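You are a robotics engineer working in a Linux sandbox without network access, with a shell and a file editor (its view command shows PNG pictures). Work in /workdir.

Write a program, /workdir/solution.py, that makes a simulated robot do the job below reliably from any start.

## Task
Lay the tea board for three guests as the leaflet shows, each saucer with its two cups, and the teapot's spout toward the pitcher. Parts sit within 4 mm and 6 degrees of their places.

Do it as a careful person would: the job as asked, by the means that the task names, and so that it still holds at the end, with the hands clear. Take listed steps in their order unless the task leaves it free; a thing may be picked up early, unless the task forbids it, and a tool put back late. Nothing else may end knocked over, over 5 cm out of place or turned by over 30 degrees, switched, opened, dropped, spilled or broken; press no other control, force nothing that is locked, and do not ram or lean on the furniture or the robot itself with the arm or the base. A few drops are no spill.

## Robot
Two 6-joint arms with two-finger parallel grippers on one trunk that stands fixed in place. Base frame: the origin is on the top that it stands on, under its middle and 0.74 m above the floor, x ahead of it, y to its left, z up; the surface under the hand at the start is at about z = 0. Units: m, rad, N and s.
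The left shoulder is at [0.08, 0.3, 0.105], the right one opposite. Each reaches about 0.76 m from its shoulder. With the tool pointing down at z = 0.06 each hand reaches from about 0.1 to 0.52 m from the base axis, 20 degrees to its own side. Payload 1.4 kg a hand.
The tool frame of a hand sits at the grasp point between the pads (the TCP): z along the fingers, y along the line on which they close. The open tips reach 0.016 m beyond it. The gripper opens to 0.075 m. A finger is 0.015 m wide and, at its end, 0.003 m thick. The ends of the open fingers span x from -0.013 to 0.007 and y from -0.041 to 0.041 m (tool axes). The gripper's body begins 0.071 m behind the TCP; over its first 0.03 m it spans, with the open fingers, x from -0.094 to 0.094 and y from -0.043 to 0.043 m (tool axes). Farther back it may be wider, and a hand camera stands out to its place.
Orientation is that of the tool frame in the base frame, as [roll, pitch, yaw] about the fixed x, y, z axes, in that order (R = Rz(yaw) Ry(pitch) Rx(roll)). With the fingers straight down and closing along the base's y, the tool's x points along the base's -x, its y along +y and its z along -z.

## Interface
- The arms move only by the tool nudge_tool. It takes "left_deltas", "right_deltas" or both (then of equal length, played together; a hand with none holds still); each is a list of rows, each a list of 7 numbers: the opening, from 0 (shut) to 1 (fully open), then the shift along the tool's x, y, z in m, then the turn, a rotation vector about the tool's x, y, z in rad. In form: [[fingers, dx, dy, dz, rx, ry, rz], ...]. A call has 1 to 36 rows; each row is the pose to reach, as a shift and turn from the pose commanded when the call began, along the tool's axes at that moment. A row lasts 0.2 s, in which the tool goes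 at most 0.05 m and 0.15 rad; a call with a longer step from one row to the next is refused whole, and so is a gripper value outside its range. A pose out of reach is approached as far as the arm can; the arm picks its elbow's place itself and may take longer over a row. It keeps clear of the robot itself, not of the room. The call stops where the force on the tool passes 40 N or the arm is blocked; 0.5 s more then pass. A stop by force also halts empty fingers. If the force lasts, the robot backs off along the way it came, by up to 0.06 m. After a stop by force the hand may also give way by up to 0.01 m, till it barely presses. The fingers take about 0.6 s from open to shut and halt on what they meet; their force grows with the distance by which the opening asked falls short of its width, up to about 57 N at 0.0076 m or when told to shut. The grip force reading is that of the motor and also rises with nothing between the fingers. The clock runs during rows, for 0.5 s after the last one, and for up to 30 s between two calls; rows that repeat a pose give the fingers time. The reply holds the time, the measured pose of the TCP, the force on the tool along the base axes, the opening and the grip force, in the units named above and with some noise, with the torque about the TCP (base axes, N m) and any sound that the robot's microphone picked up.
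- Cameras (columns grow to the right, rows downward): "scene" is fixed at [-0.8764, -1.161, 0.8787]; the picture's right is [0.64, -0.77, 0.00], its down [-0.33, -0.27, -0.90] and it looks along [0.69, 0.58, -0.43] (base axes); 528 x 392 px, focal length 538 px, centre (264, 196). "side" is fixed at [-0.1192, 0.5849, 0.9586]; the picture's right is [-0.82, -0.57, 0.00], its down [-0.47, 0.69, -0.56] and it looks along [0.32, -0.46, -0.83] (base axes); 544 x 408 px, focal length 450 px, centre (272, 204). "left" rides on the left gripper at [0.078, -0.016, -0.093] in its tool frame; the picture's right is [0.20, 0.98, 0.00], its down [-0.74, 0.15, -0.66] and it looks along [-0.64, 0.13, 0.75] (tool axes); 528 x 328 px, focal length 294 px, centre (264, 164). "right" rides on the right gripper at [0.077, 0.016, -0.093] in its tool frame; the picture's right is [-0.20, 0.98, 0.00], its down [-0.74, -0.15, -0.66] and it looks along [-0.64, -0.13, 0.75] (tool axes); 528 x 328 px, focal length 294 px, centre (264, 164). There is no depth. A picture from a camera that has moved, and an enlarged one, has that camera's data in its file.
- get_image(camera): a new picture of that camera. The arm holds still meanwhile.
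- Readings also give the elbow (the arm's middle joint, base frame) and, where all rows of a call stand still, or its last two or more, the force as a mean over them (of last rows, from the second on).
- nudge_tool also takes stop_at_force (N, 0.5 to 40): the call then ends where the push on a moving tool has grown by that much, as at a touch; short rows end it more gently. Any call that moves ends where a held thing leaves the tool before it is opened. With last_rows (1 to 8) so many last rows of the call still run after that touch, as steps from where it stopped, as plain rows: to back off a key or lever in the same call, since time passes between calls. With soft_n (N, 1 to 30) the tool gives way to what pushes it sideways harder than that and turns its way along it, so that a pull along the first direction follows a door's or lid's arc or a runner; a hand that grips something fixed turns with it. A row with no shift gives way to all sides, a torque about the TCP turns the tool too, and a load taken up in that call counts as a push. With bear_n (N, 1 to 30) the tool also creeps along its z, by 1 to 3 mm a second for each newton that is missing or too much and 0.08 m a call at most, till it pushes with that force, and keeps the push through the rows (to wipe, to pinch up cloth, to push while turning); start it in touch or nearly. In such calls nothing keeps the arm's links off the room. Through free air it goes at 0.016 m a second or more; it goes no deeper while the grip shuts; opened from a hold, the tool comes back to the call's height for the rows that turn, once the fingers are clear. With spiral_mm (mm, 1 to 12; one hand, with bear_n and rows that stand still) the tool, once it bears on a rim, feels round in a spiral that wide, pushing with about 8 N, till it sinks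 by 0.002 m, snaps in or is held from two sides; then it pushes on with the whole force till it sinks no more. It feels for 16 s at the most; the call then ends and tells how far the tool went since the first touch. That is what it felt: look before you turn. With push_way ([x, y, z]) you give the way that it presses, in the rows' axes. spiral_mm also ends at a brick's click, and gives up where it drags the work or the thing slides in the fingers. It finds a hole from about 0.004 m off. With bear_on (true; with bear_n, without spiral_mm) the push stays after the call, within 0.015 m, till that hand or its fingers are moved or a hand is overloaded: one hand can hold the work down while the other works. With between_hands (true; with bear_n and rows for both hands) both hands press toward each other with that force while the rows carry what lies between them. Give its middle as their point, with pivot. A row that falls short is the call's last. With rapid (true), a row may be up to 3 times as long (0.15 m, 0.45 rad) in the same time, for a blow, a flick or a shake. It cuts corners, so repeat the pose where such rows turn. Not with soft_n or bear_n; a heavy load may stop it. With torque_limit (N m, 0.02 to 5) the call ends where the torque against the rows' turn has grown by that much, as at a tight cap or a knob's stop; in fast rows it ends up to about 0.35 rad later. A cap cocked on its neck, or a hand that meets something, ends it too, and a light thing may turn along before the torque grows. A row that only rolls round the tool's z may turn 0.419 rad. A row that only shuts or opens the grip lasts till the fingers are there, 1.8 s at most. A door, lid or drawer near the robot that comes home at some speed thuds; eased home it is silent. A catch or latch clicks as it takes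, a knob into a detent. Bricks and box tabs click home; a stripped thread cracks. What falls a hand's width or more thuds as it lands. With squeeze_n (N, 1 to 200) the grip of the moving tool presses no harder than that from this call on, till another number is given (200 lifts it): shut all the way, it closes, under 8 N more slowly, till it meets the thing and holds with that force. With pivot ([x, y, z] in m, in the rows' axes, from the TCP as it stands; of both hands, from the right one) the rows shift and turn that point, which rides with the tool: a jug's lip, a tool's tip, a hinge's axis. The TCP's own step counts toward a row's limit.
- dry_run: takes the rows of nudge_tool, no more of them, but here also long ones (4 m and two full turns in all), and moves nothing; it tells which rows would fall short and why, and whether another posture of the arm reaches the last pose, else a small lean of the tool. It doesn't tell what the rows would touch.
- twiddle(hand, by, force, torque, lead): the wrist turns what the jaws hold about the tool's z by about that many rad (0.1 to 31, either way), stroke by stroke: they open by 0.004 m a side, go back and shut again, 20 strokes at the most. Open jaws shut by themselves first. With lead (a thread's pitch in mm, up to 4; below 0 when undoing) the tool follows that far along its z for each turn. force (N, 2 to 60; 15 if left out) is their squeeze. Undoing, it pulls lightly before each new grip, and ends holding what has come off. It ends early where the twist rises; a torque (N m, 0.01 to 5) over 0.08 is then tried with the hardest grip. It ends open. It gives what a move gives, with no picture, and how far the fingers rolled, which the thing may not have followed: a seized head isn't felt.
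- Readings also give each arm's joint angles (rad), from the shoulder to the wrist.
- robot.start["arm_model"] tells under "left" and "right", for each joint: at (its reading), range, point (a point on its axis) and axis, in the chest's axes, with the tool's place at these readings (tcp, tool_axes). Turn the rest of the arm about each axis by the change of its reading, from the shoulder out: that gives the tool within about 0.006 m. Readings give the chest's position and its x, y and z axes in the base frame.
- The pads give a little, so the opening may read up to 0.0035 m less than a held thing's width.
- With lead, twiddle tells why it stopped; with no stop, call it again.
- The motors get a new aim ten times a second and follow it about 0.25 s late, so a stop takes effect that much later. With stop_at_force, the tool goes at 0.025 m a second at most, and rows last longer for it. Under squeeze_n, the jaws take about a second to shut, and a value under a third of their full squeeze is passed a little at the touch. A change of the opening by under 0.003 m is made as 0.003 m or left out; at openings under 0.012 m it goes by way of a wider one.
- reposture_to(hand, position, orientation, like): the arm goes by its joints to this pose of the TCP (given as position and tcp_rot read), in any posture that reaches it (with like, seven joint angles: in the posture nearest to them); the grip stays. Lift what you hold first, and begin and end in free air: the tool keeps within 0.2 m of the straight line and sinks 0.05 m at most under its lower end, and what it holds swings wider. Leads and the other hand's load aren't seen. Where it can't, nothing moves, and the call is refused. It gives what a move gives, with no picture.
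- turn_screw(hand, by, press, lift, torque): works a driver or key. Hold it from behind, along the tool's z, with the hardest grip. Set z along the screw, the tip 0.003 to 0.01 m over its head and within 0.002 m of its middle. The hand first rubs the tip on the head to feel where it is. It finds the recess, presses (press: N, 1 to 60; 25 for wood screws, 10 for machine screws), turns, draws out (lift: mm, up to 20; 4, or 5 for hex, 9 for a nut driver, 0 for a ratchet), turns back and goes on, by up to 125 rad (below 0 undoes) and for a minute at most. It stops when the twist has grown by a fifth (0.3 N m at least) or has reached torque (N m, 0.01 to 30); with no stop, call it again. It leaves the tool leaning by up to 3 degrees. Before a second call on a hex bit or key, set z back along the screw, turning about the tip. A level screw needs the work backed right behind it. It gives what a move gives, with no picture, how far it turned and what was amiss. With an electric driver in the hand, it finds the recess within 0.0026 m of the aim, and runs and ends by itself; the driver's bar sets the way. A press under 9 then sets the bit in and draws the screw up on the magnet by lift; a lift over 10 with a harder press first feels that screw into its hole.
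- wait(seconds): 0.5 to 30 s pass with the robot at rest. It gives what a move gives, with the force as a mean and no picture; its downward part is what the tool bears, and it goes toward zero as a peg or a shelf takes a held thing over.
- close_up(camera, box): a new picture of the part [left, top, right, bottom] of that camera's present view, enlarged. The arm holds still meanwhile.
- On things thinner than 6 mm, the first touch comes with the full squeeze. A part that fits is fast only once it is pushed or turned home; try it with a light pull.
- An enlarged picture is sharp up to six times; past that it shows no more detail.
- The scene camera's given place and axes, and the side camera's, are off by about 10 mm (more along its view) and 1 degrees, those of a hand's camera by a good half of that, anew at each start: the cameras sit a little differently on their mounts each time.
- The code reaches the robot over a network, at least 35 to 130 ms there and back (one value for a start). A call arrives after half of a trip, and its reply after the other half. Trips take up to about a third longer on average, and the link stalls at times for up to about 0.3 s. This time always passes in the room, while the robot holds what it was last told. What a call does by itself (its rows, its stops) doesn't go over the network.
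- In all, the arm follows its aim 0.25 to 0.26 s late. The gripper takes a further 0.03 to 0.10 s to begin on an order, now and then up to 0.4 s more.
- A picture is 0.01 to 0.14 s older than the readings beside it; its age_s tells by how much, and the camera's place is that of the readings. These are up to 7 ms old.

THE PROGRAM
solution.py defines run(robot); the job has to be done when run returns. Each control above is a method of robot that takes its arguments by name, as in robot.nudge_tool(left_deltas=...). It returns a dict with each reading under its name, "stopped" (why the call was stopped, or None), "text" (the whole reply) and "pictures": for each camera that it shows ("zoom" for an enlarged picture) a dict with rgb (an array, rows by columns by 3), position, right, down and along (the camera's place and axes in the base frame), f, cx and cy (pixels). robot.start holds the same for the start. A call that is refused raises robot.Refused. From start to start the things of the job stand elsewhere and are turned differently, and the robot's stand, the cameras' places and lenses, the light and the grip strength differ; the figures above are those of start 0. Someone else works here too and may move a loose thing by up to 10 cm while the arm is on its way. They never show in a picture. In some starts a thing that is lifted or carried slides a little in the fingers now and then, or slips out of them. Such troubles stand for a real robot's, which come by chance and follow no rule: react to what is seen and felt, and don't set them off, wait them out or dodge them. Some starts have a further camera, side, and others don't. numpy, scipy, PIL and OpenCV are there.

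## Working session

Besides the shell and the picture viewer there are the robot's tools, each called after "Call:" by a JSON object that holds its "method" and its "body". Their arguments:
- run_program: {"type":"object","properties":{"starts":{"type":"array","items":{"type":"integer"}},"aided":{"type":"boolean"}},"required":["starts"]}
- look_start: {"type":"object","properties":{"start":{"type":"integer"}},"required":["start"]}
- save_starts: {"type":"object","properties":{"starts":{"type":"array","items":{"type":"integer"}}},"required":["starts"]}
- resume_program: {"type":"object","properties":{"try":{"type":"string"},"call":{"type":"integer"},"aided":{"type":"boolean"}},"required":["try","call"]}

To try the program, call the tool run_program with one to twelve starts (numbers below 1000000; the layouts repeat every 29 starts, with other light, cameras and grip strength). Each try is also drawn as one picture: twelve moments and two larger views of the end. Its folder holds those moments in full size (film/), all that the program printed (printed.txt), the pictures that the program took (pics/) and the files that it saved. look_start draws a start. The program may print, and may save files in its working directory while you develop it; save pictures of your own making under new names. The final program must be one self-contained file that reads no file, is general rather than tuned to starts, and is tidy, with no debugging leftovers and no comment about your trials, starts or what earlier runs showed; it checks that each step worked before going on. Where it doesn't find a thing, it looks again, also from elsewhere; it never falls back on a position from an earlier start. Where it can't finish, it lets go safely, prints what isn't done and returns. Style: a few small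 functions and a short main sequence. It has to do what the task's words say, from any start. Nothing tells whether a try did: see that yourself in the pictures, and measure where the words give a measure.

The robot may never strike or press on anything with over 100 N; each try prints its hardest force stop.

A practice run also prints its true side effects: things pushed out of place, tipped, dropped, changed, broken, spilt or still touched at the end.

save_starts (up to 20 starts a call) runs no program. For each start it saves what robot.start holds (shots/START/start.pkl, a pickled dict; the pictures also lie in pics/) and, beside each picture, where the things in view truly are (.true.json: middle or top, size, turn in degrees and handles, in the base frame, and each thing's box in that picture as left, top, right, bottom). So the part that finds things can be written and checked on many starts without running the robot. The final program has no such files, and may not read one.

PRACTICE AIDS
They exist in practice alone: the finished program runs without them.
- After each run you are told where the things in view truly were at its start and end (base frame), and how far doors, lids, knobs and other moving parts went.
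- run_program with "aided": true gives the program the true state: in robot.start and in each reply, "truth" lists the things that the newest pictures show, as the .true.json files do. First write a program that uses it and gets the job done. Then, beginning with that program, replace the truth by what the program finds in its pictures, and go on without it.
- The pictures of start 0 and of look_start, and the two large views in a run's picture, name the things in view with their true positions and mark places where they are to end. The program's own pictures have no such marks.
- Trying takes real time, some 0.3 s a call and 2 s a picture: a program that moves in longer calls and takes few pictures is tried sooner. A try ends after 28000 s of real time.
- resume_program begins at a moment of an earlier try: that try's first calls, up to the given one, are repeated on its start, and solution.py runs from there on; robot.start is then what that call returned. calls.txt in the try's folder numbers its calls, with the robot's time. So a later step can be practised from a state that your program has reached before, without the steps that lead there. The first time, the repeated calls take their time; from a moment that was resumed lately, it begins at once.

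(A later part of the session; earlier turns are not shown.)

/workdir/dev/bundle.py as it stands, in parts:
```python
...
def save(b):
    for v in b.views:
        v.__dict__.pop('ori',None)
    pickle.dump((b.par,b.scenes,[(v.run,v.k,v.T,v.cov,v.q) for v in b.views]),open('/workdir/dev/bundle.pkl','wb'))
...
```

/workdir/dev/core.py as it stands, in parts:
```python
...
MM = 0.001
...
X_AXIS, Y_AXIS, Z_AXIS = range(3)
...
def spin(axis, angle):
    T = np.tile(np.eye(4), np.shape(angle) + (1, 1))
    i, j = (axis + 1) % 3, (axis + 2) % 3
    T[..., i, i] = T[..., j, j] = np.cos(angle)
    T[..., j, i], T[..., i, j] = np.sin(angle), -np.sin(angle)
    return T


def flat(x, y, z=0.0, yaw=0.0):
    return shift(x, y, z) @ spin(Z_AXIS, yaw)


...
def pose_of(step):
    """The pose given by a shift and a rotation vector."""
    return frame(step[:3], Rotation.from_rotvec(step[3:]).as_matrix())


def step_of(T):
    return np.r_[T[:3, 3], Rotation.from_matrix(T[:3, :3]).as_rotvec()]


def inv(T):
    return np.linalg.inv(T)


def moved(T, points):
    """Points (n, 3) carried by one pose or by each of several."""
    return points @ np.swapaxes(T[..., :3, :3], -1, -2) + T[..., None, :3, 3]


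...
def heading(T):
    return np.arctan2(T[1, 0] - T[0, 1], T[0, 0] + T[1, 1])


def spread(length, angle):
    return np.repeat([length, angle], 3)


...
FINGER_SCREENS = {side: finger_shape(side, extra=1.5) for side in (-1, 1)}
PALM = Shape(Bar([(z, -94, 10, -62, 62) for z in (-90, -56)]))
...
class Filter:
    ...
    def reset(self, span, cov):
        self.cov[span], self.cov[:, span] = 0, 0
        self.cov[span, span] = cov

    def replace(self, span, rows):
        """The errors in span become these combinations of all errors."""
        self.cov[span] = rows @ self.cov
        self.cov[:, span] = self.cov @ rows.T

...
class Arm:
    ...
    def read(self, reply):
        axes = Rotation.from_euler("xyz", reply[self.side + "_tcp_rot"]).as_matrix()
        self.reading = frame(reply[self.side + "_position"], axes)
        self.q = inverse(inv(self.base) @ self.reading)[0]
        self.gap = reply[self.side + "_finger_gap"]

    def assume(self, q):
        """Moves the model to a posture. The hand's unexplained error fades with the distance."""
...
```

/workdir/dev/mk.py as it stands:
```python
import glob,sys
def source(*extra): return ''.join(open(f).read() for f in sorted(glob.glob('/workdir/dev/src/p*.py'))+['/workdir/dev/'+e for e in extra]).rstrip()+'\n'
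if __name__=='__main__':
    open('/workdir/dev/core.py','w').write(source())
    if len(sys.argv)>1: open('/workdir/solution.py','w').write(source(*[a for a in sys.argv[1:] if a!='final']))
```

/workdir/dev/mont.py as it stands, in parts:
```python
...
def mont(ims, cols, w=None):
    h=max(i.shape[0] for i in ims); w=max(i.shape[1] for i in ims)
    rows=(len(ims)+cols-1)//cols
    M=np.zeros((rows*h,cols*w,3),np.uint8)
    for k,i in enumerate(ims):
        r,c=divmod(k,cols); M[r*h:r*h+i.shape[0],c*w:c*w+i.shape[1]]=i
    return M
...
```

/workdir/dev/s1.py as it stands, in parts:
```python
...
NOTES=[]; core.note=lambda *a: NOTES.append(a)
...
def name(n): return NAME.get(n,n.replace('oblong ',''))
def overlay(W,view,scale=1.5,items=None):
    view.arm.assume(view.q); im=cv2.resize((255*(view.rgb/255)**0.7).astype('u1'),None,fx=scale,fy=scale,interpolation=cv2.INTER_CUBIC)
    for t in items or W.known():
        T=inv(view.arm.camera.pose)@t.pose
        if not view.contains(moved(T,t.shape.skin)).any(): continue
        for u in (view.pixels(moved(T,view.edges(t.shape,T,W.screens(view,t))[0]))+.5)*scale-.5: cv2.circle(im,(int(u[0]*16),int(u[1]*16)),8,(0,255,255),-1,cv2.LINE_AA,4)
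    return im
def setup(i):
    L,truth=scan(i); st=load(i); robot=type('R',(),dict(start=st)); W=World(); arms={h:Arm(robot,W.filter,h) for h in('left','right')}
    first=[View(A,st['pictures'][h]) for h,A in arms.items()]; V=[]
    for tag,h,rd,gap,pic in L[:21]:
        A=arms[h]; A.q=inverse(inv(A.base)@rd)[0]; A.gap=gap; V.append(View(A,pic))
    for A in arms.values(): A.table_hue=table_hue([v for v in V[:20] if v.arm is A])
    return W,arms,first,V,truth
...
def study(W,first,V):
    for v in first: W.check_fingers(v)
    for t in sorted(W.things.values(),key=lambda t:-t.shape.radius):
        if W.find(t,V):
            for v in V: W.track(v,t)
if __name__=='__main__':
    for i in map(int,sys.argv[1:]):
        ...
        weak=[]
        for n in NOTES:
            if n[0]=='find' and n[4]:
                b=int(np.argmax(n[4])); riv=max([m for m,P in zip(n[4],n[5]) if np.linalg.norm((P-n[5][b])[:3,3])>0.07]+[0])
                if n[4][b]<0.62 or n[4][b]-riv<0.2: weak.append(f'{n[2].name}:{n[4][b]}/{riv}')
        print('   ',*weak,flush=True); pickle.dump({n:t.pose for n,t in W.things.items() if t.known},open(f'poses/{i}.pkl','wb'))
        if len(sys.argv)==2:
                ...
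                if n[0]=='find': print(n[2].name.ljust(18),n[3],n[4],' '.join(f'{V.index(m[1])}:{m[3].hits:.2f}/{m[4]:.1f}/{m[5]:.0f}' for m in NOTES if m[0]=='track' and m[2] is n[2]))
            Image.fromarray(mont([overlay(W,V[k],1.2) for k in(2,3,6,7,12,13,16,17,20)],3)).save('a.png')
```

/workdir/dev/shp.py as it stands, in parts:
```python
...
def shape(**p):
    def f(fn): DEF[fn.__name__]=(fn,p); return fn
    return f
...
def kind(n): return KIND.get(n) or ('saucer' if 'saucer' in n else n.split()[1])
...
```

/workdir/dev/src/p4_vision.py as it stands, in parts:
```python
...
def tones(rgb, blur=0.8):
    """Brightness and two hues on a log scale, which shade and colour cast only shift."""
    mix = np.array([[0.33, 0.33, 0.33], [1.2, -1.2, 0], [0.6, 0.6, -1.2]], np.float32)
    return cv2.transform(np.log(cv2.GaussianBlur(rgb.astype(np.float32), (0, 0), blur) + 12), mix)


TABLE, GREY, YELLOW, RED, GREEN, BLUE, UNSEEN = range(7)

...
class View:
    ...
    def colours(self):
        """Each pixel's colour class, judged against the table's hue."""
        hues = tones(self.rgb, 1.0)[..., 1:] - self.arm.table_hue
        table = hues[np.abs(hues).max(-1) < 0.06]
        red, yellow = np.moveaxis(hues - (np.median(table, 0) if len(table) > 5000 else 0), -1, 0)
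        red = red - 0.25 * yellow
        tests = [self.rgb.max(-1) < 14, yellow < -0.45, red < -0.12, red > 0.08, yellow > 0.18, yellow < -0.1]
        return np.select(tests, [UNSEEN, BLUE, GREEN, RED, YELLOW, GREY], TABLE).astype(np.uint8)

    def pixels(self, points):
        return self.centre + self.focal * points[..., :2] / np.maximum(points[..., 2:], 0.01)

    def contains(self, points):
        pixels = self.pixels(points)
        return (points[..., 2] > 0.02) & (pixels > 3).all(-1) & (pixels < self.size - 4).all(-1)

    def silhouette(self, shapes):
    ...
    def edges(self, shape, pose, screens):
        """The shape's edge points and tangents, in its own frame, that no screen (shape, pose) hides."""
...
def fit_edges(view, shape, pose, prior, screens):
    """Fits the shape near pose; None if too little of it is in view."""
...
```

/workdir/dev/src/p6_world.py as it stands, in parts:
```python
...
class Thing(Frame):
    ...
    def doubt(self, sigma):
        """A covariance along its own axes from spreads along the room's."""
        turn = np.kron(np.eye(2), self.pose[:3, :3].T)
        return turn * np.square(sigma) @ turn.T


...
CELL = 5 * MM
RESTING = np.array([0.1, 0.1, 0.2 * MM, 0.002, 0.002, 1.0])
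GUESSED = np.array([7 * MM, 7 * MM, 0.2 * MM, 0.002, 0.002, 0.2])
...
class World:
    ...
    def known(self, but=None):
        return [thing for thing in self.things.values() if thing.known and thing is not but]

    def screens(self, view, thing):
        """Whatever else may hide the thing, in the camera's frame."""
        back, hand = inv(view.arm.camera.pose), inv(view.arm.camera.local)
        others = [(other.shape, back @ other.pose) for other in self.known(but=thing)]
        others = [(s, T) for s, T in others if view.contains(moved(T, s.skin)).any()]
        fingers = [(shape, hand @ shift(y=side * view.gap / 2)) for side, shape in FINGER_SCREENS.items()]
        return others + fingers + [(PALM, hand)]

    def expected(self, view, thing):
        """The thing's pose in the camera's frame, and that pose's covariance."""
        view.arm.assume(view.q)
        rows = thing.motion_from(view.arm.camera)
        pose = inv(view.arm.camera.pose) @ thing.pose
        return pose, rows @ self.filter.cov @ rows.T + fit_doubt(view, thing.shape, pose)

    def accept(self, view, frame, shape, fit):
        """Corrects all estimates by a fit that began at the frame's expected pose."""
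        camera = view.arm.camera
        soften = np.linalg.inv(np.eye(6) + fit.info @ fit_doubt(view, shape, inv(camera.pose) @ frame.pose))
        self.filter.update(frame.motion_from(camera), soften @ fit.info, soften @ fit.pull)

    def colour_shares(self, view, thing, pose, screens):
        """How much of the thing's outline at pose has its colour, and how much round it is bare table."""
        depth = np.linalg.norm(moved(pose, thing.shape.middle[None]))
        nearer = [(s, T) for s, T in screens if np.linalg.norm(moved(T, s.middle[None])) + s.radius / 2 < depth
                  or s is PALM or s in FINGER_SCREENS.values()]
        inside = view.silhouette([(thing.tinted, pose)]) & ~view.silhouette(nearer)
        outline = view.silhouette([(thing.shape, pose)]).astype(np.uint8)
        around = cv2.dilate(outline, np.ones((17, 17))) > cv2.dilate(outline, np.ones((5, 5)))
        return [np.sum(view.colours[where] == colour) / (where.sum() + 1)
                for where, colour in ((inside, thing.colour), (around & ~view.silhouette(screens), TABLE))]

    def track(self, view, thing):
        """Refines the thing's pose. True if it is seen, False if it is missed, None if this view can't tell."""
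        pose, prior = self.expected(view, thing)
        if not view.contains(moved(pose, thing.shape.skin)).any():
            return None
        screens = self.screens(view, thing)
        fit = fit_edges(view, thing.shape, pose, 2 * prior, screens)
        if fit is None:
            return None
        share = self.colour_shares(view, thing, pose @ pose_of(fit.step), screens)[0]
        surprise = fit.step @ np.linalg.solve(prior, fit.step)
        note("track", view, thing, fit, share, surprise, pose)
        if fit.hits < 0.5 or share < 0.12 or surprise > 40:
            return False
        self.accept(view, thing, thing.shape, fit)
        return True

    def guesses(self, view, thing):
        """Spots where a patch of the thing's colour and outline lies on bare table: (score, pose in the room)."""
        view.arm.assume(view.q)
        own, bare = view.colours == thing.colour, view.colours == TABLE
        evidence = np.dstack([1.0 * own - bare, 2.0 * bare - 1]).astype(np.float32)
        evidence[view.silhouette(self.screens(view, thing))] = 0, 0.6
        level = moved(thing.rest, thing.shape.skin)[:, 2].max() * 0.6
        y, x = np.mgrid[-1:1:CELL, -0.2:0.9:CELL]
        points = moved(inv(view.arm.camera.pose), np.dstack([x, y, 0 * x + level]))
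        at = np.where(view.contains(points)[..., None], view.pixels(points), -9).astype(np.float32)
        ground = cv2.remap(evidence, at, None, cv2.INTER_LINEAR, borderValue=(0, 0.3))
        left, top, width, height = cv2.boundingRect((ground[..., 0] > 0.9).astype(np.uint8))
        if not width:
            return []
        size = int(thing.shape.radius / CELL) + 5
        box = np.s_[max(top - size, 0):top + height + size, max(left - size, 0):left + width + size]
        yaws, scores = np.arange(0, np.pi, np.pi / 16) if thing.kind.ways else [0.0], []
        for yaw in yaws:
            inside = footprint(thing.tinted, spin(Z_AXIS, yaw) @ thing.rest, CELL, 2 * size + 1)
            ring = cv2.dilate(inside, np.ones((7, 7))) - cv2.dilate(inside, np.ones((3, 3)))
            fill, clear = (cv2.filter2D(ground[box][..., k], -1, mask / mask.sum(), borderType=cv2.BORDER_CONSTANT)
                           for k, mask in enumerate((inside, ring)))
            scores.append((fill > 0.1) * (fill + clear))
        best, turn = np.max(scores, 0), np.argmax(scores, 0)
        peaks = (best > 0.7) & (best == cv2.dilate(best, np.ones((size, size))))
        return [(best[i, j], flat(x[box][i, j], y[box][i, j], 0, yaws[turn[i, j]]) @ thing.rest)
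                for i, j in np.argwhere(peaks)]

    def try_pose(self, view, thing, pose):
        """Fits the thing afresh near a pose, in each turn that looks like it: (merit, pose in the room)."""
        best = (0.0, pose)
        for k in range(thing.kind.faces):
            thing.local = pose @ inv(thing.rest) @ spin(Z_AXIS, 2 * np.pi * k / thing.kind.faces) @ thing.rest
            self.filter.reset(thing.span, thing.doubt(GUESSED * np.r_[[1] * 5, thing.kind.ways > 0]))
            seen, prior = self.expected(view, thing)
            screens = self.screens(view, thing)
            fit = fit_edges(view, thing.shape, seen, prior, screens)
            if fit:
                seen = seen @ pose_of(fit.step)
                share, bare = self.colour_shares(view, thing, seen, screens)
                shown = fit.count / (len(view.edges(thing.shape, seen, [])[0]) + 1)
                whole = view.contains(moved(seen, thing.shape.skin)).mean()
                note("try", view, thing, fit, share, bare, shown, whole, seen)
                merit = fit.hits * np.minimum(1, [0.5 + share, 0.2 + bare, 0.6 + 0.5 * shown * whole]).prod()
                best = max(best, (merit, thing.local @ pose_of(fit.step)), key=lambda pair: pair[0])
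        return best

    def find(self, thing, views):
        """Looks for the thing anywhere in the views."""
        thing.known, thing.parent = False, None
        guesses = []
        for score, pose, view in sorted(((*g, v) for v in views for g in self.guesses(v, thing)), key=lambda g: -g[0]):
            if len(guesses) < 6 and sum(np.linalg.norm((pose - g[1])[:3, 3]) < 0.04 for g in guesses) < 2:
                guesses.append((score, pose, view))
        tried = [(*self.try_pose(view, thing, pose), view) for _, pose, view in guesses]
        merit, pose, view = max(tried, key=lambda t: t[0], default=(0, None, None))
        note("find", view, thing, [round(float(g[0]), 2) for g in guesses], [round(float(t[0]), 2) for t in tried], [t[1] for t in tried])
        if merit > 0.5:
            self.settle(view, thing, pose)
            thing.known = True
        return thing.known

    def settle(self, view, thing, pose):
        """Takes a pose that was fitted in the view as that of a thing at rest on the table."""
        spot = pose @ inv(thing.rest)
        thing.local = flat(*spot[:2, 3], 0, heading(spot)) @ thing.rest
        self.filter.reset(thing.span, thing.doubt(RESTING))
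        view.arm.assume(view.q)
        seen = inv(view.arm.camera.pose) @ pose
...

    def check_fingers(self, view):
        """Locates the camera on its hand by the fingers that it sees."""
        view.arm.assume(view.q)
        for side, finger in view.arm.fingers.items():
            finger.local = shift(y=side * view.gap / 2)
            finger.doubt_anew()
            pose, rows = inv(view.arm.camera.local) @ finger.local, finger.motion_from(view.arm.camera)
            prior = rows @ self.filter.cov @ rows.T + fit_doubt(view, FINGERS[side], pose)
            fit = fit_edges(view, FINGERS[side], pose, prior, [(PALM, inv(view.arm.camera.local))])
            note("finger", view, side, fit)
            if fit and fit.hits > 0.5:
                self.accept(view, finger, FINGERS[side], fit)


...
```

View /workdir/dev/a.png

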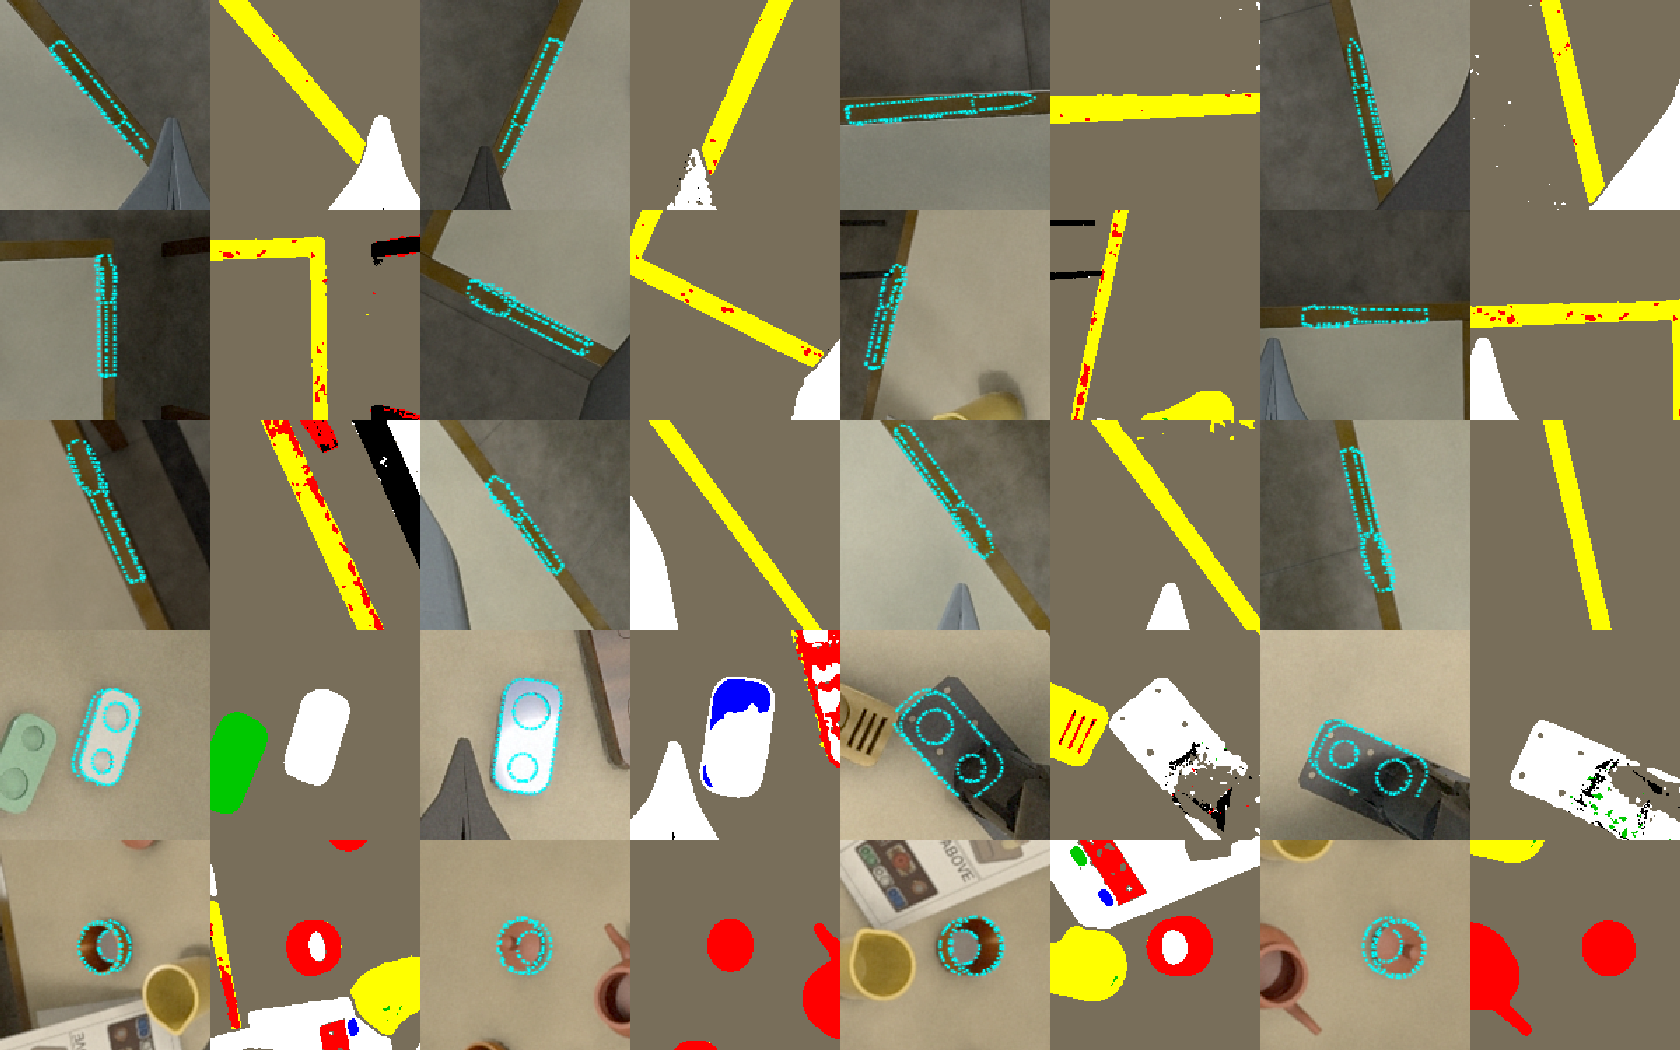

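```bash
cd /workdir/dev; python - <<'E'
p='src/p4_vision.py'; s=open(p).read()
a=s.index('        hues = tones(self.rgb, 1.0)'); b=s.index('    def pixels(')
s=s[:a]+'''        light, hues = np.split(tones(self.rgb, 1.0), [1], -1)
        hues = hues - self.arm.table_hue
        table = np.abs(hues).max(-1) < 0.06
        red, yellow = np.moveaxis(hues - (np.median(hues[table], 0) if table.sum() > 5000 else 0), -1, 0)
        red = red - 0.25 * yellow
        dark = light[..., 0] < np.percentile(light, 85) - 0.85
        tests = [self.rgb.max(-1) < 14, yellow < -0.45, red < -0.12, red > 0.08, yellow > 0.18, yellow < -0.1, dark]
        return np.select(tests, [DARK, BLUE, GREEN, RED, YELLOW, GREY, DARK], TABLE).astype(np.uint8)

'''+s[b:]
s=s.replace("BLUE, UNSEEN = range","BLUE, DARK = range")
open(p,'w').write(s)
p='src/p6_world.py'; s=open(p).read()
a=s.index('    def colour_shares('); b=s.index('    def track(')
s=s[:a]+'''    def colour_counts(self, view, thing, pose, screens):
        """How many pixels within the thing's outline at pose have its colour, and how many there are."""
        depth = np.linalg.norm(moved(pose, thing.shape.middle[None]))
        nearer = [(s, T) for s, T in screens if np.linalg.norm(moved(T, s.middle[None])) + s.radius / 2 < depth
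                  or s is PALM or s in FINGER_SCREENS.values()]
        inside = view.silhouette([(thing.tinted, pose)]) & ~view.silhouette(nearer)
        return np.array([np.sum(view.colours[inside] == thing.colour), inside.sum() + 1])

'''+s[b:]
s=s.replace("share = self.colour_shares(view, thing, pose @ pose_of(fit.step), screens)[0]","share = np.divide(*self.colour_counts(view, thing, pose @ pose_of(fit.step), screens))")
a=s.index('    def try_pose('); b=s.index('    def check_fingers(')
s=s[:a]+'''    def try_pose(self, view, thing, pose):
        """Fits the thing afresh near a pose, in each turn that looks like it: (merit, pose in the room)."""
        best = (0.0, pose)
        for k in range(thing.kind.faces):
            thing.local = pose @ inv(thing.rest) @ spin(Z_AXIS, 2 * np.pi * k / thing.kind.faces) @ thing.rest
            self.filter.reset(thing.span, thing.doubt(GUESSED * np.r_[[1] * 5, thing.kind.ways > 0]))
            seen, prior = self.expected(view, thing)
            fit = fit_edges(view, thing.shape, seen, prior, self.screens(view, thing))
            if fit:
                seen = seen @ pose_of(fit.step)
                shown = fit.count / (len(view.edges(thing.shape, seen, [])[0]) + 1)
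                shown *= view.contains(moved(seen, thing.shape.skin)).mean()
                merit = fit.hits * min(1, 0.6 + 0.5 * shown)
                best = max(best, (merit, thing.local @ pose_of(fit.step)), key=lambda pair: pair[0])
        return best

    def candidates(self, thing, views):
        """The likeliest places of the thing: (merit, thing, view, pose in that camera's frame)."""
        guesses = []
        for _, pose, view in sorted(((*g, v) for v in views for g in self.guesses(v, thing)), key=lambda g: -g[0]):
            if len(guesses) < 6 and sum(np.linalg.norm((pose - other)[:3, 3]) < 0.04 for other, _ in guesses) < 2:
                guesses.append((pose, view))
        for pose, view in guesses:
            merit, thing.local = self.try_pose(view, thing, pose)
            if merit > 0.5:
                seen = [(v, self.expected(v, thing)[0]) for v in views]
                counts = sum(self.colour_counts(v, thing, T, self.screens(v, thing)) for v, T in seen
                             if v is view or v.contains(moved(T, thing.shape.middle[None])).all())
                note("try", view, thing, merit, np.divide(*counts), thing.local)
                yield merit * min(1, 0.4 + np.divide(*counts)), thing, view, dict(seen)[view]

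    def find(self, things, views):
        """Looks for the things anywhere in the views; a spot goes to the one that fits it best."""
        for thing in things:
            thing.known, thing.parent = False, None
        found = [candidate for thing in things for candidate in self.candidates(thing, views)]
        for merit, thing, view, seen in sorted(found, key=lambda candidate: -candidate[0]):
            view.arm.assume(view.q)
            pose = view.arm.camera.pose @ seen
            middle = moved(pose, thing.shape.middle[None])
            taken = any(np.linalg.norm(middle - moved(t.pose, t.shape.middle[None])) < 0.03 for t in self.known())
            note("find", view, thing, merit, thing.known, taken, pose)
            if merit > 0.45 and not thing.known and not taken:
                self.settle(view, thing, pose)
                for other in views:
                    if other is not view:
                        self.track(other, thing)

    def settle(self, view, thing, pose):
        """Takes a pose that was fitted in the view as that of a thing at rest on the table."""
        spot = pose @ inv(thing.rest)
        thing.local, thing.known = flat(*spot[:2, 3], 0, heading(spot)) @ thing.rest, True
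        self.filter.reset(thing.span, thing.doubt(RESTING))
        seen = inv(view.arm.camera.pose) @ pose
        fit = fit_edges(view, thing.shape, seen, np.diag(spread(0.3 * MM, 0.005) ** 2), self.screens(view, thing))
        if fit:
            fit.pull += fit.info @ step_of(inv(thing.local) @ pose)
            self.accept(view, thing, thing.shape, fit)

'''+s[b:]
open(p,'w').write(s)
p='s1.py'; s=open(p).read()
a=s.index("    for t in sorted(W.things.values()"); b=s.index("if __name__")
s=s[:a]+'''    W.find([W.things['board']],V)
    for _ in range(2): W.find([t for t in W.things.values() if not t.known],V)
'''+s[b:]
a=s.index("        for n in NOTES:\n            if n[0]=='find' and"); b=s.index("        print('   ',*weak")
s=s[:a]+'''        for t in W.known():
            F=[n for n in NOTES if n[0]=='find' and n[2] is t]; b=[n for n in F if not n[4] and not n[5]][0]; near=lambda n: np.linalg.norm((n[6]-b[6])[:3,3])<0.07
            riv=max([n[3] for n in F if not near(n) and not n[5]]+[0]); oth=max([(n[3],n[2].name) for n in NOTES if n[0]=='find' and n[2] is not t and near(n) and not n[4]]+[(0,'')])
            if b[3]<0.58 or b[3]-riv<0.2 or b[3]-oth[0]<0.15: weak.append(f'{t.name}:{b[3]:.2f}/{riv:.2f}/{oth[0]:.2f}{oth[1]}')
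'''+s[b:]
a=s.index("            for n in NOTES:\n                if n[0]=='find': print"); b=s.index("            Image.fromarray")
s=s[:a]+s[b:]
open(p,'w').write(s)
E
python mk.py; export OMP_NUM_THREADS=1 OPENBLAS_NUM_THREADS=1; (python s1.py $(seq 0 14) > o1.txt 2>&1 &  python s1.py $(seq 15 28) > o2.txt 2>&1; wait); cat o1.txt o2.txt | sed 's/fingers.*//' | paste - - 
```

```text
0 20 s 1.3 [] [] 	    lid:0.94/0.78/0.00 scoop:0.92/0.68/0.95brush brush:0.95/0.67/0.92scoop green aroma cup:0.80/0.65/0.00
1 20 s 1.1 [] [] 	    pitcher:0.64/0.60/0.00 scoop:0.91/0.57/0.95brush brush:0.95/0.64/0.91scoop blue aroma cup:0.75/0.58/0.00
2 20 s 0.7 [] [] 	    infuser:0.57/0.00/0.00 scoop:0.93/0.73/0.98brush brush:0.98/0.72/0.93scoop
3 21 s 0.9 [] [] 	    lid:0.98/0.86/0.00 pitcher:0.82/0.63/0.00 scoop:0.89/0.66/0.96brush brush:0.96/0.63/0.89scoop blue aroma cup:0.77/0.59/0.00
4 20 s 1.5 [] [] 	    blue aroma cup:0.77/0.65/0.00
5 22 s 0.9 [] [] 	    pitcher:0.74/0.55/0.00 strainer:0.65/0.53/0.00 scoop:0.88/0.75/0.00 brush:0.96/0.83/0.00 green aroma cup:0.84/0.68/0.00 blue aroma cup:0.81/0.00/0.99green tasting cup blue tasting cup:0.73/0.55/0.00
6 21 s 0.8 [] [] 	   
7 19 s 1.1 ['brush:722mm,67deg'] [] 	    lid:0.87/0.73/0.00 pitcher:0.72/0.53/0.00 scoop:0.84/0.58/0.77brush brush:0.53/0.00/0.00 blue aroma cup:0.64/0.58/0.88blue saucer
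8 20 s 0.8 [] [] 	    lid:0.98/0.81/0.00 blue aroma cup:0.74/0.60/0.91green tasting cup
9 21 s 0.9 [] [] 	    scoop:0.96/0.72/0.98brush brush:0.98/0.74/0.96scoop green aroma cup:0.72/0.54/0.00
10 20 s 0.7 [] [] 	    lid:0.96/0.76/0.00 scoop:0.89/0.60/0.86brush brush:0.86/0.54/0.89scoop
11 20 s 1.1 [] [] 	    lid:0.91/0.76/0.00
12 18 s 0.7 [] [] 	    scoop:0.88/0.57/0.99brush brush:0.99/0.00/0.88scoop
13 19 s 0.9 [] [] 	    pitcher:0.75/0.55/0.00 scoop:0.89/0.49/0.97brush brush:0.97/0.53/0.89scoop
14 20 s 1.0 [] [] 	    lid:0.98/0.00/0.83block block:0.83/0.00/0.98lid scoop:0.92/0.60/0.98brush brush:0.98/0.50/0.92scoop
15 20 s 1.1 [] [] 	    scoop:0.88/0.50/0.97brush brush:0.97/0.52/0.88scoop green aroma cup:0.80/0.64/0.00 blue aroma cup:0.71/0.57/0.00
16 20 s 1.3 ['pitcher:5mm,0deg'] [] 	    lid:0.96/0.86/0.00 pitcher:0.71/0.54/0.00 scoop:0.88/0.73/0.93brush brush:0.93/0.63/0.88scoop
17 19 s 1.1 [] [] 	    lid:0.87/0.71/0.00 scoop:0.88/0.73/0.96brush brush:0.96/0.00/0.88scoop blue aroma cup:0.72/0.59/0.90blue saucer
18 21 s 1.1 ['pitcher:5mm,0deg'] [] 	    pitcher:0.70/0.56/0.00 scoop:0.90/0.54/0.95brush brush:0.95/0.51/0.90scoop
19 20 s 1.0 ['brush:829mm,92deg'] [] 	   
20 22 s 1.9 [] [] 	    pitcher:0.62/0.59/0.00 scoop:0.89/0.67/0.92brush brush:0.92/0.62/0.89scoop blue aroma cup:0.79/0.62/0.00
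21 21 s 0.9 ['pitcher:6mm,0deg'] [] 	    lid:0.97/0.78/0.00 pitcher:0.72/0.60/0.00 scoop:0.90/0.62/0.95brush brush:0.95/0.67/0.90scoop white aroma cup:0.84/0.00/0.80blue aroma cup blue aroma cup:0.80/0.69/0.84white aroma cup
22 20 s 1.0 [] [] 	    lid:0.98/0.81/0.00 strainer:0.72/0.61/0.00 scoop:0.89/0.60/0.94brush brush:0.94/0.62/0.89scoop blue aroma cup:0.70/0.51/0.00
23 20 s 0.9 [] [] 	    scoop:0.92/0.61/0.96brush brush:0.96/0.80/0.92scoop blue aroma cup:0.74/0.62/0.00 white tasting cup:0.71/0.54/0.00
24 21 s 0.8 [] [] 	    scoop:0.90/0.57/0.99brush brush:0.99/0.58/0.90scoop blue aroma cup:0.75/0.63/0.00
25 21 s 1.3 [] [] 	    blue aroma cup:0.72/0.67/0.00
26 21 s 0.8 [] [] 	    scoop:0.93/0.69/0.97brush brush:0.97/0.72/0.93scoop blue aroma cup:0.75/0.71/0.00
27 19 s 1.7 ['scoop:511mm,85deg', 'brush:243mm,-175deg'] [] 	    pitcher:0.77/0.63/0.00 scoop:0.67/0.63/0.00 brush:0.91/0.88/0.91scoop green aroma cup:0.74/0.59/0.00
28 19 s 1.2 ['brush:766mm,93deg'] ['blue tasting cup'] 	    scoop:0.85/0.66/0.00 brush:0.65/0.63/0.00 blue aroma cup:0.76/0.69/0.73blue tasting cup
```

```bash
cd /workdir/dev; cat > s3.py <<'E'
from s1 import *
PAL=np.array([[120,110,90],[255,255,255],[255,255,0],[255,0,0],[0,200,0],[0,0,255],[0,0,0]],'u1')
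ims=[]
for a in sys.argv[1:]:
    i,nm=a.split(':'); i=int(i); NOTES.clear()
    W,arms,first,V,truth=setup(i)
    for v in first: W.check_fingers(v)
    W.find([W.things['board']],V[:20]); t=W.things[nm]
    P=np.array(([x for x in truth if name(x['name'])==nm]+[dict(centre=[0,0,0])])[0]['centre'])
    G=sorted(((*g,k) for k,v in enumerate(V[:20]) for g in W.guesses(v,t)),key=lambda g:-g[0])[:18]
    print(a,[(round(float(s),2),k,int(np.linalg.norm((T@inv(t.rest))[:2,3]-P[:2])*1e3)) for s,T,k in G])
    for s,T,k in G[:4]:
        v=V[k]; m,T=W.try_pose(v,t,T); print('   ',k,round(m,2),end=''); t.local=T
        u=np.clip(v.pixels(moved(inv(v.arm.camera.pose)@T,t.shape.middle[None]))[0].astype(int),75,v.size-75); b=np.s_[u[1]-75:u[1]+75,u[0]-75:u[0]+75]
        ims+=[cv2.resize(x,None,fx=1.2,fy=1.2,interpolation=0) for x in(overlay(W,v,1,[t])[b],PAL[v.colours[b]])]
    print()
Image.fromarray(mont(ims,8)).save('a.png')
E
export OMP_NUM_THREADS=1 OPENBLAS_NUM_THREADS=1; python s3.py 7:brush 19:brush 27:scoop "28:blue tasting cup"
```

```text
7:brush [(1.81, 5, 255), (1.77, 7, 731), (1.77, 15, 250), (1.77, 4, 738), (1.76, 13, 250), (1.73, 2, 721), (1.7, 3, 250), (1.7, 19, 641), (1.69, 12, 15), (1.68, 7, 735), (1.68, 7, 753), (1.67, 5, 15), (1.63, 16, 15), (1.55, 14, 624), (1.51, 16, 220), (1.46, 10, 753), (1.43, 19, 787), (1.39, 9, 921)]
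    5 0.75    7 0.44    15 0.77    4 0.39
19:brush [(1.87, 15, 203), (1.85, 3, 208), (1.78, 1, 833), (1.76, 9, 871), (1.75, 8, 842), (1.72, 9, 968), (1.71, 5, 23), (1.71, 0, 968), (1.66, 13, 18), (1.66, 0, 867), (1.6, 6, 213), (1.59, 1, 800), (1.53, 8, 803), (1.45, 16, 28), (1.45, 18, 580), (1.43, 3, 23), (1.42, 15, 18), (1.37, 19, 724)]
    15 0.82    3 0.79    1 0.64    9 0.46
27:scoop [(1.64, 9, 713), (1.56, 1, 555), (1.55, 15, 10), (1.54, 3, 9), (1.49, 7, 516), (1.48, 6, 10), (1.45, 8, 686), (1.44, 7, 517), (1.42, 8, 645), (1.22, 13, 244), (1.22, 13, 239), (1.22, 13, 234), (1.22, 13, 229), (1.18, 9, 739), (1.18, 5, 444), (1.13, 19, 887), (1.1, 16, 457), (1.09, 4, 454)]
    9 0.51    1 0.63    15 0.87    3 0.91
28:blue tasting cup [(1.86, 7, 726), (1.85, 2, 726), (1.54, 3, 258), (1.52, 3, 222), (1.51, 14, 258), (1.51, 5, 258), (1.5, 14, 219), (1.48, 2, 261), (1.06, 4, 215), (1.02, 1, 625), (0.93, 2, 629)]
    7 0.67    2 0.72    3 0.33    3 0.34
```

View /workdir/dev/a.png

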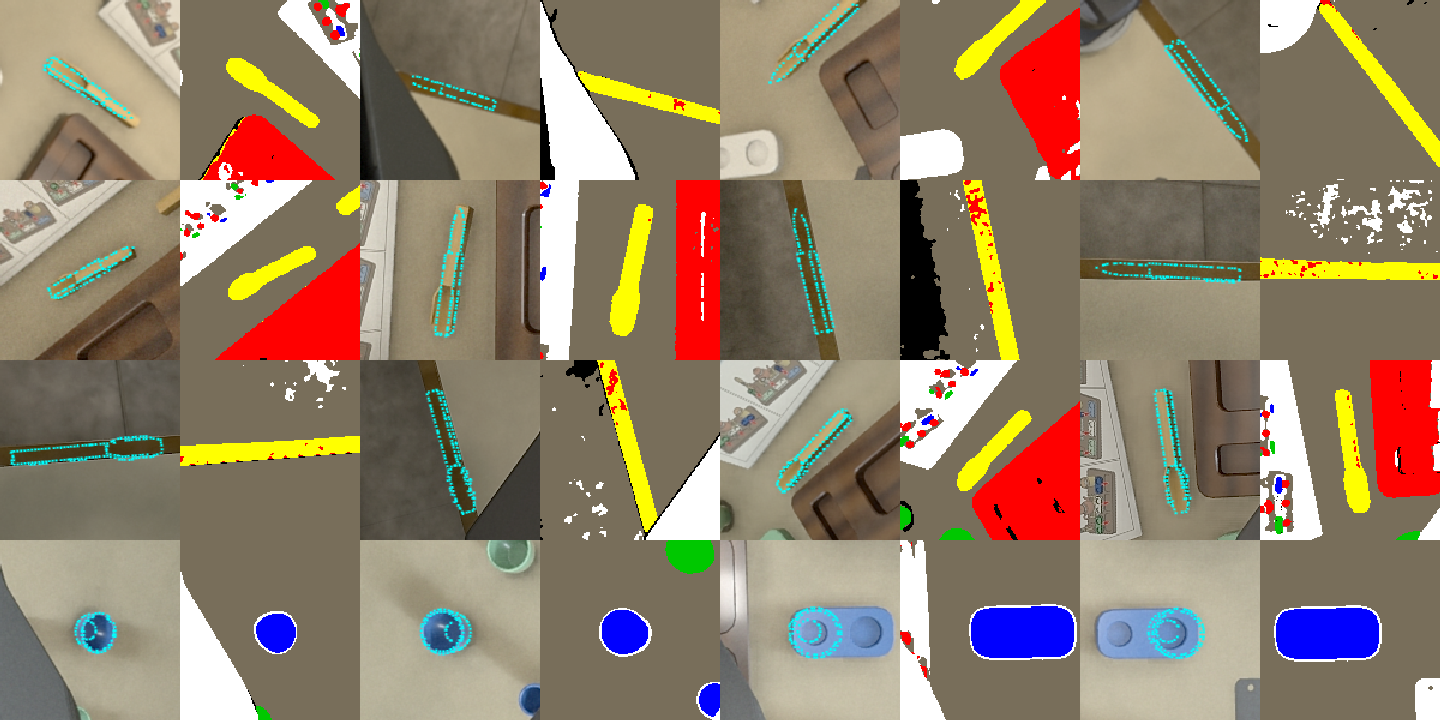

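```bash
cd /workdir/dev; python - <<'E'
p='src/p4_vision.py'; s=open(p).read()
a=s.index('        light, hues = np.split'); b=s.index('    def pixels(')
s=s[:a]+'''        hues = tones(self.rgb, 1.0)[..., 1:] - self.arm.table_hue
        table = hues[np.abs(hues).max(-1) < 0.06]
        red, yellow = np.moveaxis(hues - (np.median(table, 0) if len(table) > 5000 else 0), -1, 0)
        red = red - 0.25 * yellow
        tests = [self.rgb.max(-1) < 14, yellow < -0.45, red < -0.12, red > 0.08, yellow > 0.18, yellow < -0.1]
        return np.select(tests, [DARK, BLUE, GREEN, RED, YELLOW, GREY], TABLE).astype(np.uint8)

'''+s[b:]
open(p,'w').write(s)
p='src/p6_world.py'; s=open(p).read()
a=s.index('    def colour_counts('); b=s.index('    def track(')
s=s[:a]+'''    def colour_counts(self, view, thing, pose, screens):
        """Pixels in the thing's outline at pose: of its colour and in all; and how many of that colour spill over."""
        depth = np.linalg.norm(moved(pose, thing.shape.middle[None]))
        nearer = [(s, T) for s, T in screens if np.linalg.norm(moved(T, s.middle[None])) + s.radius / 2 < depth
                  or s is PALM or s in FINGER_SCREENS.values()]
        outline, own = view.silhouette([(thing.tinted, pose)]), view.colours == thing.colour
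        inside = outline & ~view.silhouette(nearer)
        blobs = cv2.connectedComponents((own & (inside | ~view.silhouette(screens))).astype(np.uint8))[1]
        spill = np.isin(blobs, blobs[inside & own]) & ~outline
        return np.array([np.sum(inside & own), inside.sum() + 1, spill.sum()])

'''+s[b:]
s=s.replace("share = np.divide(*self.colour_counts(view, thing, pose @ pose_of(fit.step), screens))","share = np.divide(*self.colour_counts(view, thing, pose @ pose_of(fit.step), screens)[:2])")
s=s.replace('''        left, top, width, height = cv2.boundingRect((ground[..., 0] > 0.9).astype(np.uint8))
''','''        _, blobs, sizes, _ = cv2.connectedComponentsWithStats((ground[..., 0] > 0).astype(np.uint8))
        too_long = np.hypot(*sizes.T[2:4]) * CELL > 2.6 * thing.shape.radius + 0.06
        ground[too_long[blobs] & (blobs > 0), 0] = 0
        left, top, width, height = cv2.boundingRect((ground[..., 0] > 0.9).astype(np.uint8))
''')
s=s.replace('''                counts = sum(self.colour_counts(v, thing, T, self.screens(v, thing)) for v, T in seen
                             if v is view or v.contains(moved(T, thing.shape.middle[None])).all())
                note("try", view, thing, merit, np.divide(*counts), thing.local)
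                yield merit * min(1, 0.4 + np.divide(*counts)), thing, view, dict(seen)[view]
''','''                own, inside, spill = np.transpose([
                    self.colour_counts(v, thing, T, self.screens(v, thing)) for v, T in seen
                    if v is view or v.contains(moved(T, thing.shape.middle[None])).all()])
                overlap = np.average(own / (inside + spill), weights=inside)
                note("try", view, thing, merit, overlap, thing.local)
                yield merit * min(1, 0.3 + overlap), thing, view, dict(seen)[view]
''')
s=s.replace("def find(self, things, views):","def find(self, things, views, least=0.45):").replace("if merit > 0.45 and not","if merit > least and not")
open(p,'w').write(s)
p='s1.py'; s=open(p).read()
s=s.replace("for _ in range(2): W.find([t for t in W.things.values() if not t.known],V)","for least in (0.7,0.45): W.find([t for t in W.things.values() if not t.known],V,least)")
a=s.index("        for t in W.known():\n            F="); b=s.index("        print('   ',*weak")
s=s[:a]+'''        mid=lambda n: moved(n[6],n[2].shape.middle[None])
        for t in W.known():
            F=[n for n in NOTES if n[0]=='find' and n[2] is t]; b=[n for n in F if not n[4] and not n[5]][-1]; near=lambda n: np.linalg.norm(mid(n)-mid(b))<0.035
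            riv=max([n[3] for n in F if not near(n) and not n[5]]+[0]); oth=max([(n[3],n[2].name) for n in NOTES if n[0]=='find' and n[2] is not t and near(n) and not n[4]]+[(0,'')])
            if b[3]<0.58 or b[3]-riv<0.15 or b[3]-oth[0]<0.15: weak.append(f'{t.name}:{b[3]:.2f}/{riv:.2f}/{oth[0]:.2f}{oth[1]}')
'''+s[b:]
open(p,'w').write(s)
E
python mk.py; export OMP_NUM_THREADS=1 OPENBLAS_NUM_THREADS=1; (python s1.py $(seq 0 14) > o1.txt 2>&1 &  python s1.py $(seq 15 28) > o2.txt 2>&1; wait); cat o1.txt o2.txt | sed 's/fingers.*//' | paste - - 
```

```text
0 22 s 1.2 [] [] 	   
1 23 s 1.2 [] [] 	   
2 23 s 0.7 [] ['infuser'] 	    blue aroma cup:0.78/0.65/0.00
3 23 s 1.1 [] [] 	   
4 22 s 1.5 [] [] 	   
5 22 s 0.9 [] [] 	   
6 25 s 0.9 [] [] 	   
7 21 s 1.0 [] ['green aroma cup'] 	    blue aroma cup:0.48/0.37/0.00 blue tasting cup:0.62/0.00/0.52blue aroma cup
8 21 s 0.9 [] [] 	   
9 21 s 0.9 [] [] 	   
10 22 s 0.9 [] [] 	    blue aroma cup:0.71/0.58/0.00
11 20 s 1.0 [] ['pitcher'] 	   
12 20 s 0.6 [] [] 	   
13 21 s 0.9 [] [] 	   
14 21 s 0.9 [] [] 	   
15 22 s 1.0 [] [] 	   
16 21 s 1.4 ['pitcher:5mm,0deg'] [] 	    white aroma cup:0.65/0.52/0.00
17 22 s 1.3 [] [] 	    blue aroma cup:0.56/0.36/0.00
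18 23 s 1.2 ['pitcher:5mm,0deg'] [] 	    brush:0.95/0.90/0.00
19 23 s 0.9 [] [] 	   
20 23 s 1.9 [] [] 	   
21 22 s 0.9 ['pitcher:6mm,0deg'] [] 	   
22 21 s 1.0 [] [] 	   
23 20 s 1.2 [] [] 	   
24 22 s 0.9 [] [] 	   
25 23 s 1.3 ['pitcher:5mm,0deg'] [] 	   
26 21 s 0.7 [] [] 	   
27 21 s 1.6 [] [] 	    scoop:0.91/0.38/0.89brush
28 20 s 1.0 [] ['blue tasting cup'] 	    blue aroma cup:0.76/0.69/0.72blue tasting cup
```

```bash
cd /workdir/dev; export OMP_NUM_THREADS=1 OPENBLAS_NUM_THREADS=1; python s3.py 2:infuser "7:green aroma cup" 11:pitcher "28:blue aroma cup" "17:blue aroma cup" 18:brush
```

```text
2:infuser [(1.71, 15, 502), (1.71, 14, 567), (1.7, 0, 768), (1.61, 12, 502), (1.51, 4, 741), (1.5, 4, 573), (1.48, 13, 502), (1.48, 4, 502), (1.45, 13, 573), (1.44, 1, 768), (1.41, 13, 664), (1.41, 7, 768), (1.41, 7, 766), (1.35, 16, 7), (1.33, 3, 671), (1.32, 2, 740), (1.31, 8, 832), (1.3, 13, 599)]
    15 0.49    14 0.33    0 0.55    12 0.39
7:green aroma cup [(1.84, 2, 111), (1.77, 1, 11), (1.7, 15, 19), (1.68, 6, 5), (1.55, 6, 111), (1.5, 14, 10), (1.46, 15, 116), (1.32, 5, 166), (1.3, 5, 127), (1.28, 2, 151), (1.28, 2, 9), (1.28, 1, 96), (1.23, 2, 116), (1.2, 15, 181), (1.19, 14, 171), (1.19, 15, 140), (1.16, 14, 133), (1.07, 1, 92)]
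    2 0.45    1 0.5    15 0.69    6 0.62
11:pitcher [(1.65, 13, 634), (1.61, 15, 637), (1.58, 4, 650), (1.53, 11, 601), (1.51, 12, 603), (1.5, 12, 625), (1.49, 10, 608), (1.25, 16, 603), (0.85, 5, 384), (0.74, 7, 981), (0.7, 15, 467)]
    13 0.53    15 0.48    4 0.58    11 0.51
28:blue aroma cup [(1.64, 1, 625), (1.56, 2, 722), (1.53, 7, 722), (1.31, 4, 208), (1.27, 5, 263), (1.2, 3, 219), (1.18, 14, 215), (1.15, 14, 262), (1.13, 3, 263), (1.13, 2, 276), (1.11, 2, 629), (1.09, 5, 237), (1.02, 2, 247)]
    1 0.69    2 0.59    7 0.76    4 0.63
17:blue aroma cup [(1.82, 13, 470), (1.75, 4, 142), (1.71, 3, 470), (1.7, 14, 142), (1.69, 15, 470), (1.61, 5, 475), (1.56, 3, 142), (1.55, 13, 140), (1.27, 1, 424), (1.25, 5, 376), (1.24, 1, 388), (1.22, 6, 417), (1.21, 5, 410), (1.21, 15, 396), (1.19, 15, 362), (1.16, 2, 382), (1.15, 14, 396), (1.11, 2, 417)]
    13 0.51    4 0.56    3 0.65    14 0.6
18:brush [(1.86, 5, 176), (1.85, 15, 211), (1.85, 5, 13), (1.82, 3, 206), (1.8, 8, 832), (1.77, 4, 631), (1.63, 15, 21), (1.6, 10, 581), (1.57, 13, 13), (1.57, 13, 17), (1.53, 14, 602), (1.5, 6, 472), (1.39, 16, 353), (1.29, 3, 13), (1.28, 16, 299), (1.23, 2, 211), (1.19, 5, 503), (1.18, 15, 290)]
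    5 0.93    15 0.73    5 0.95    3 0.77
```

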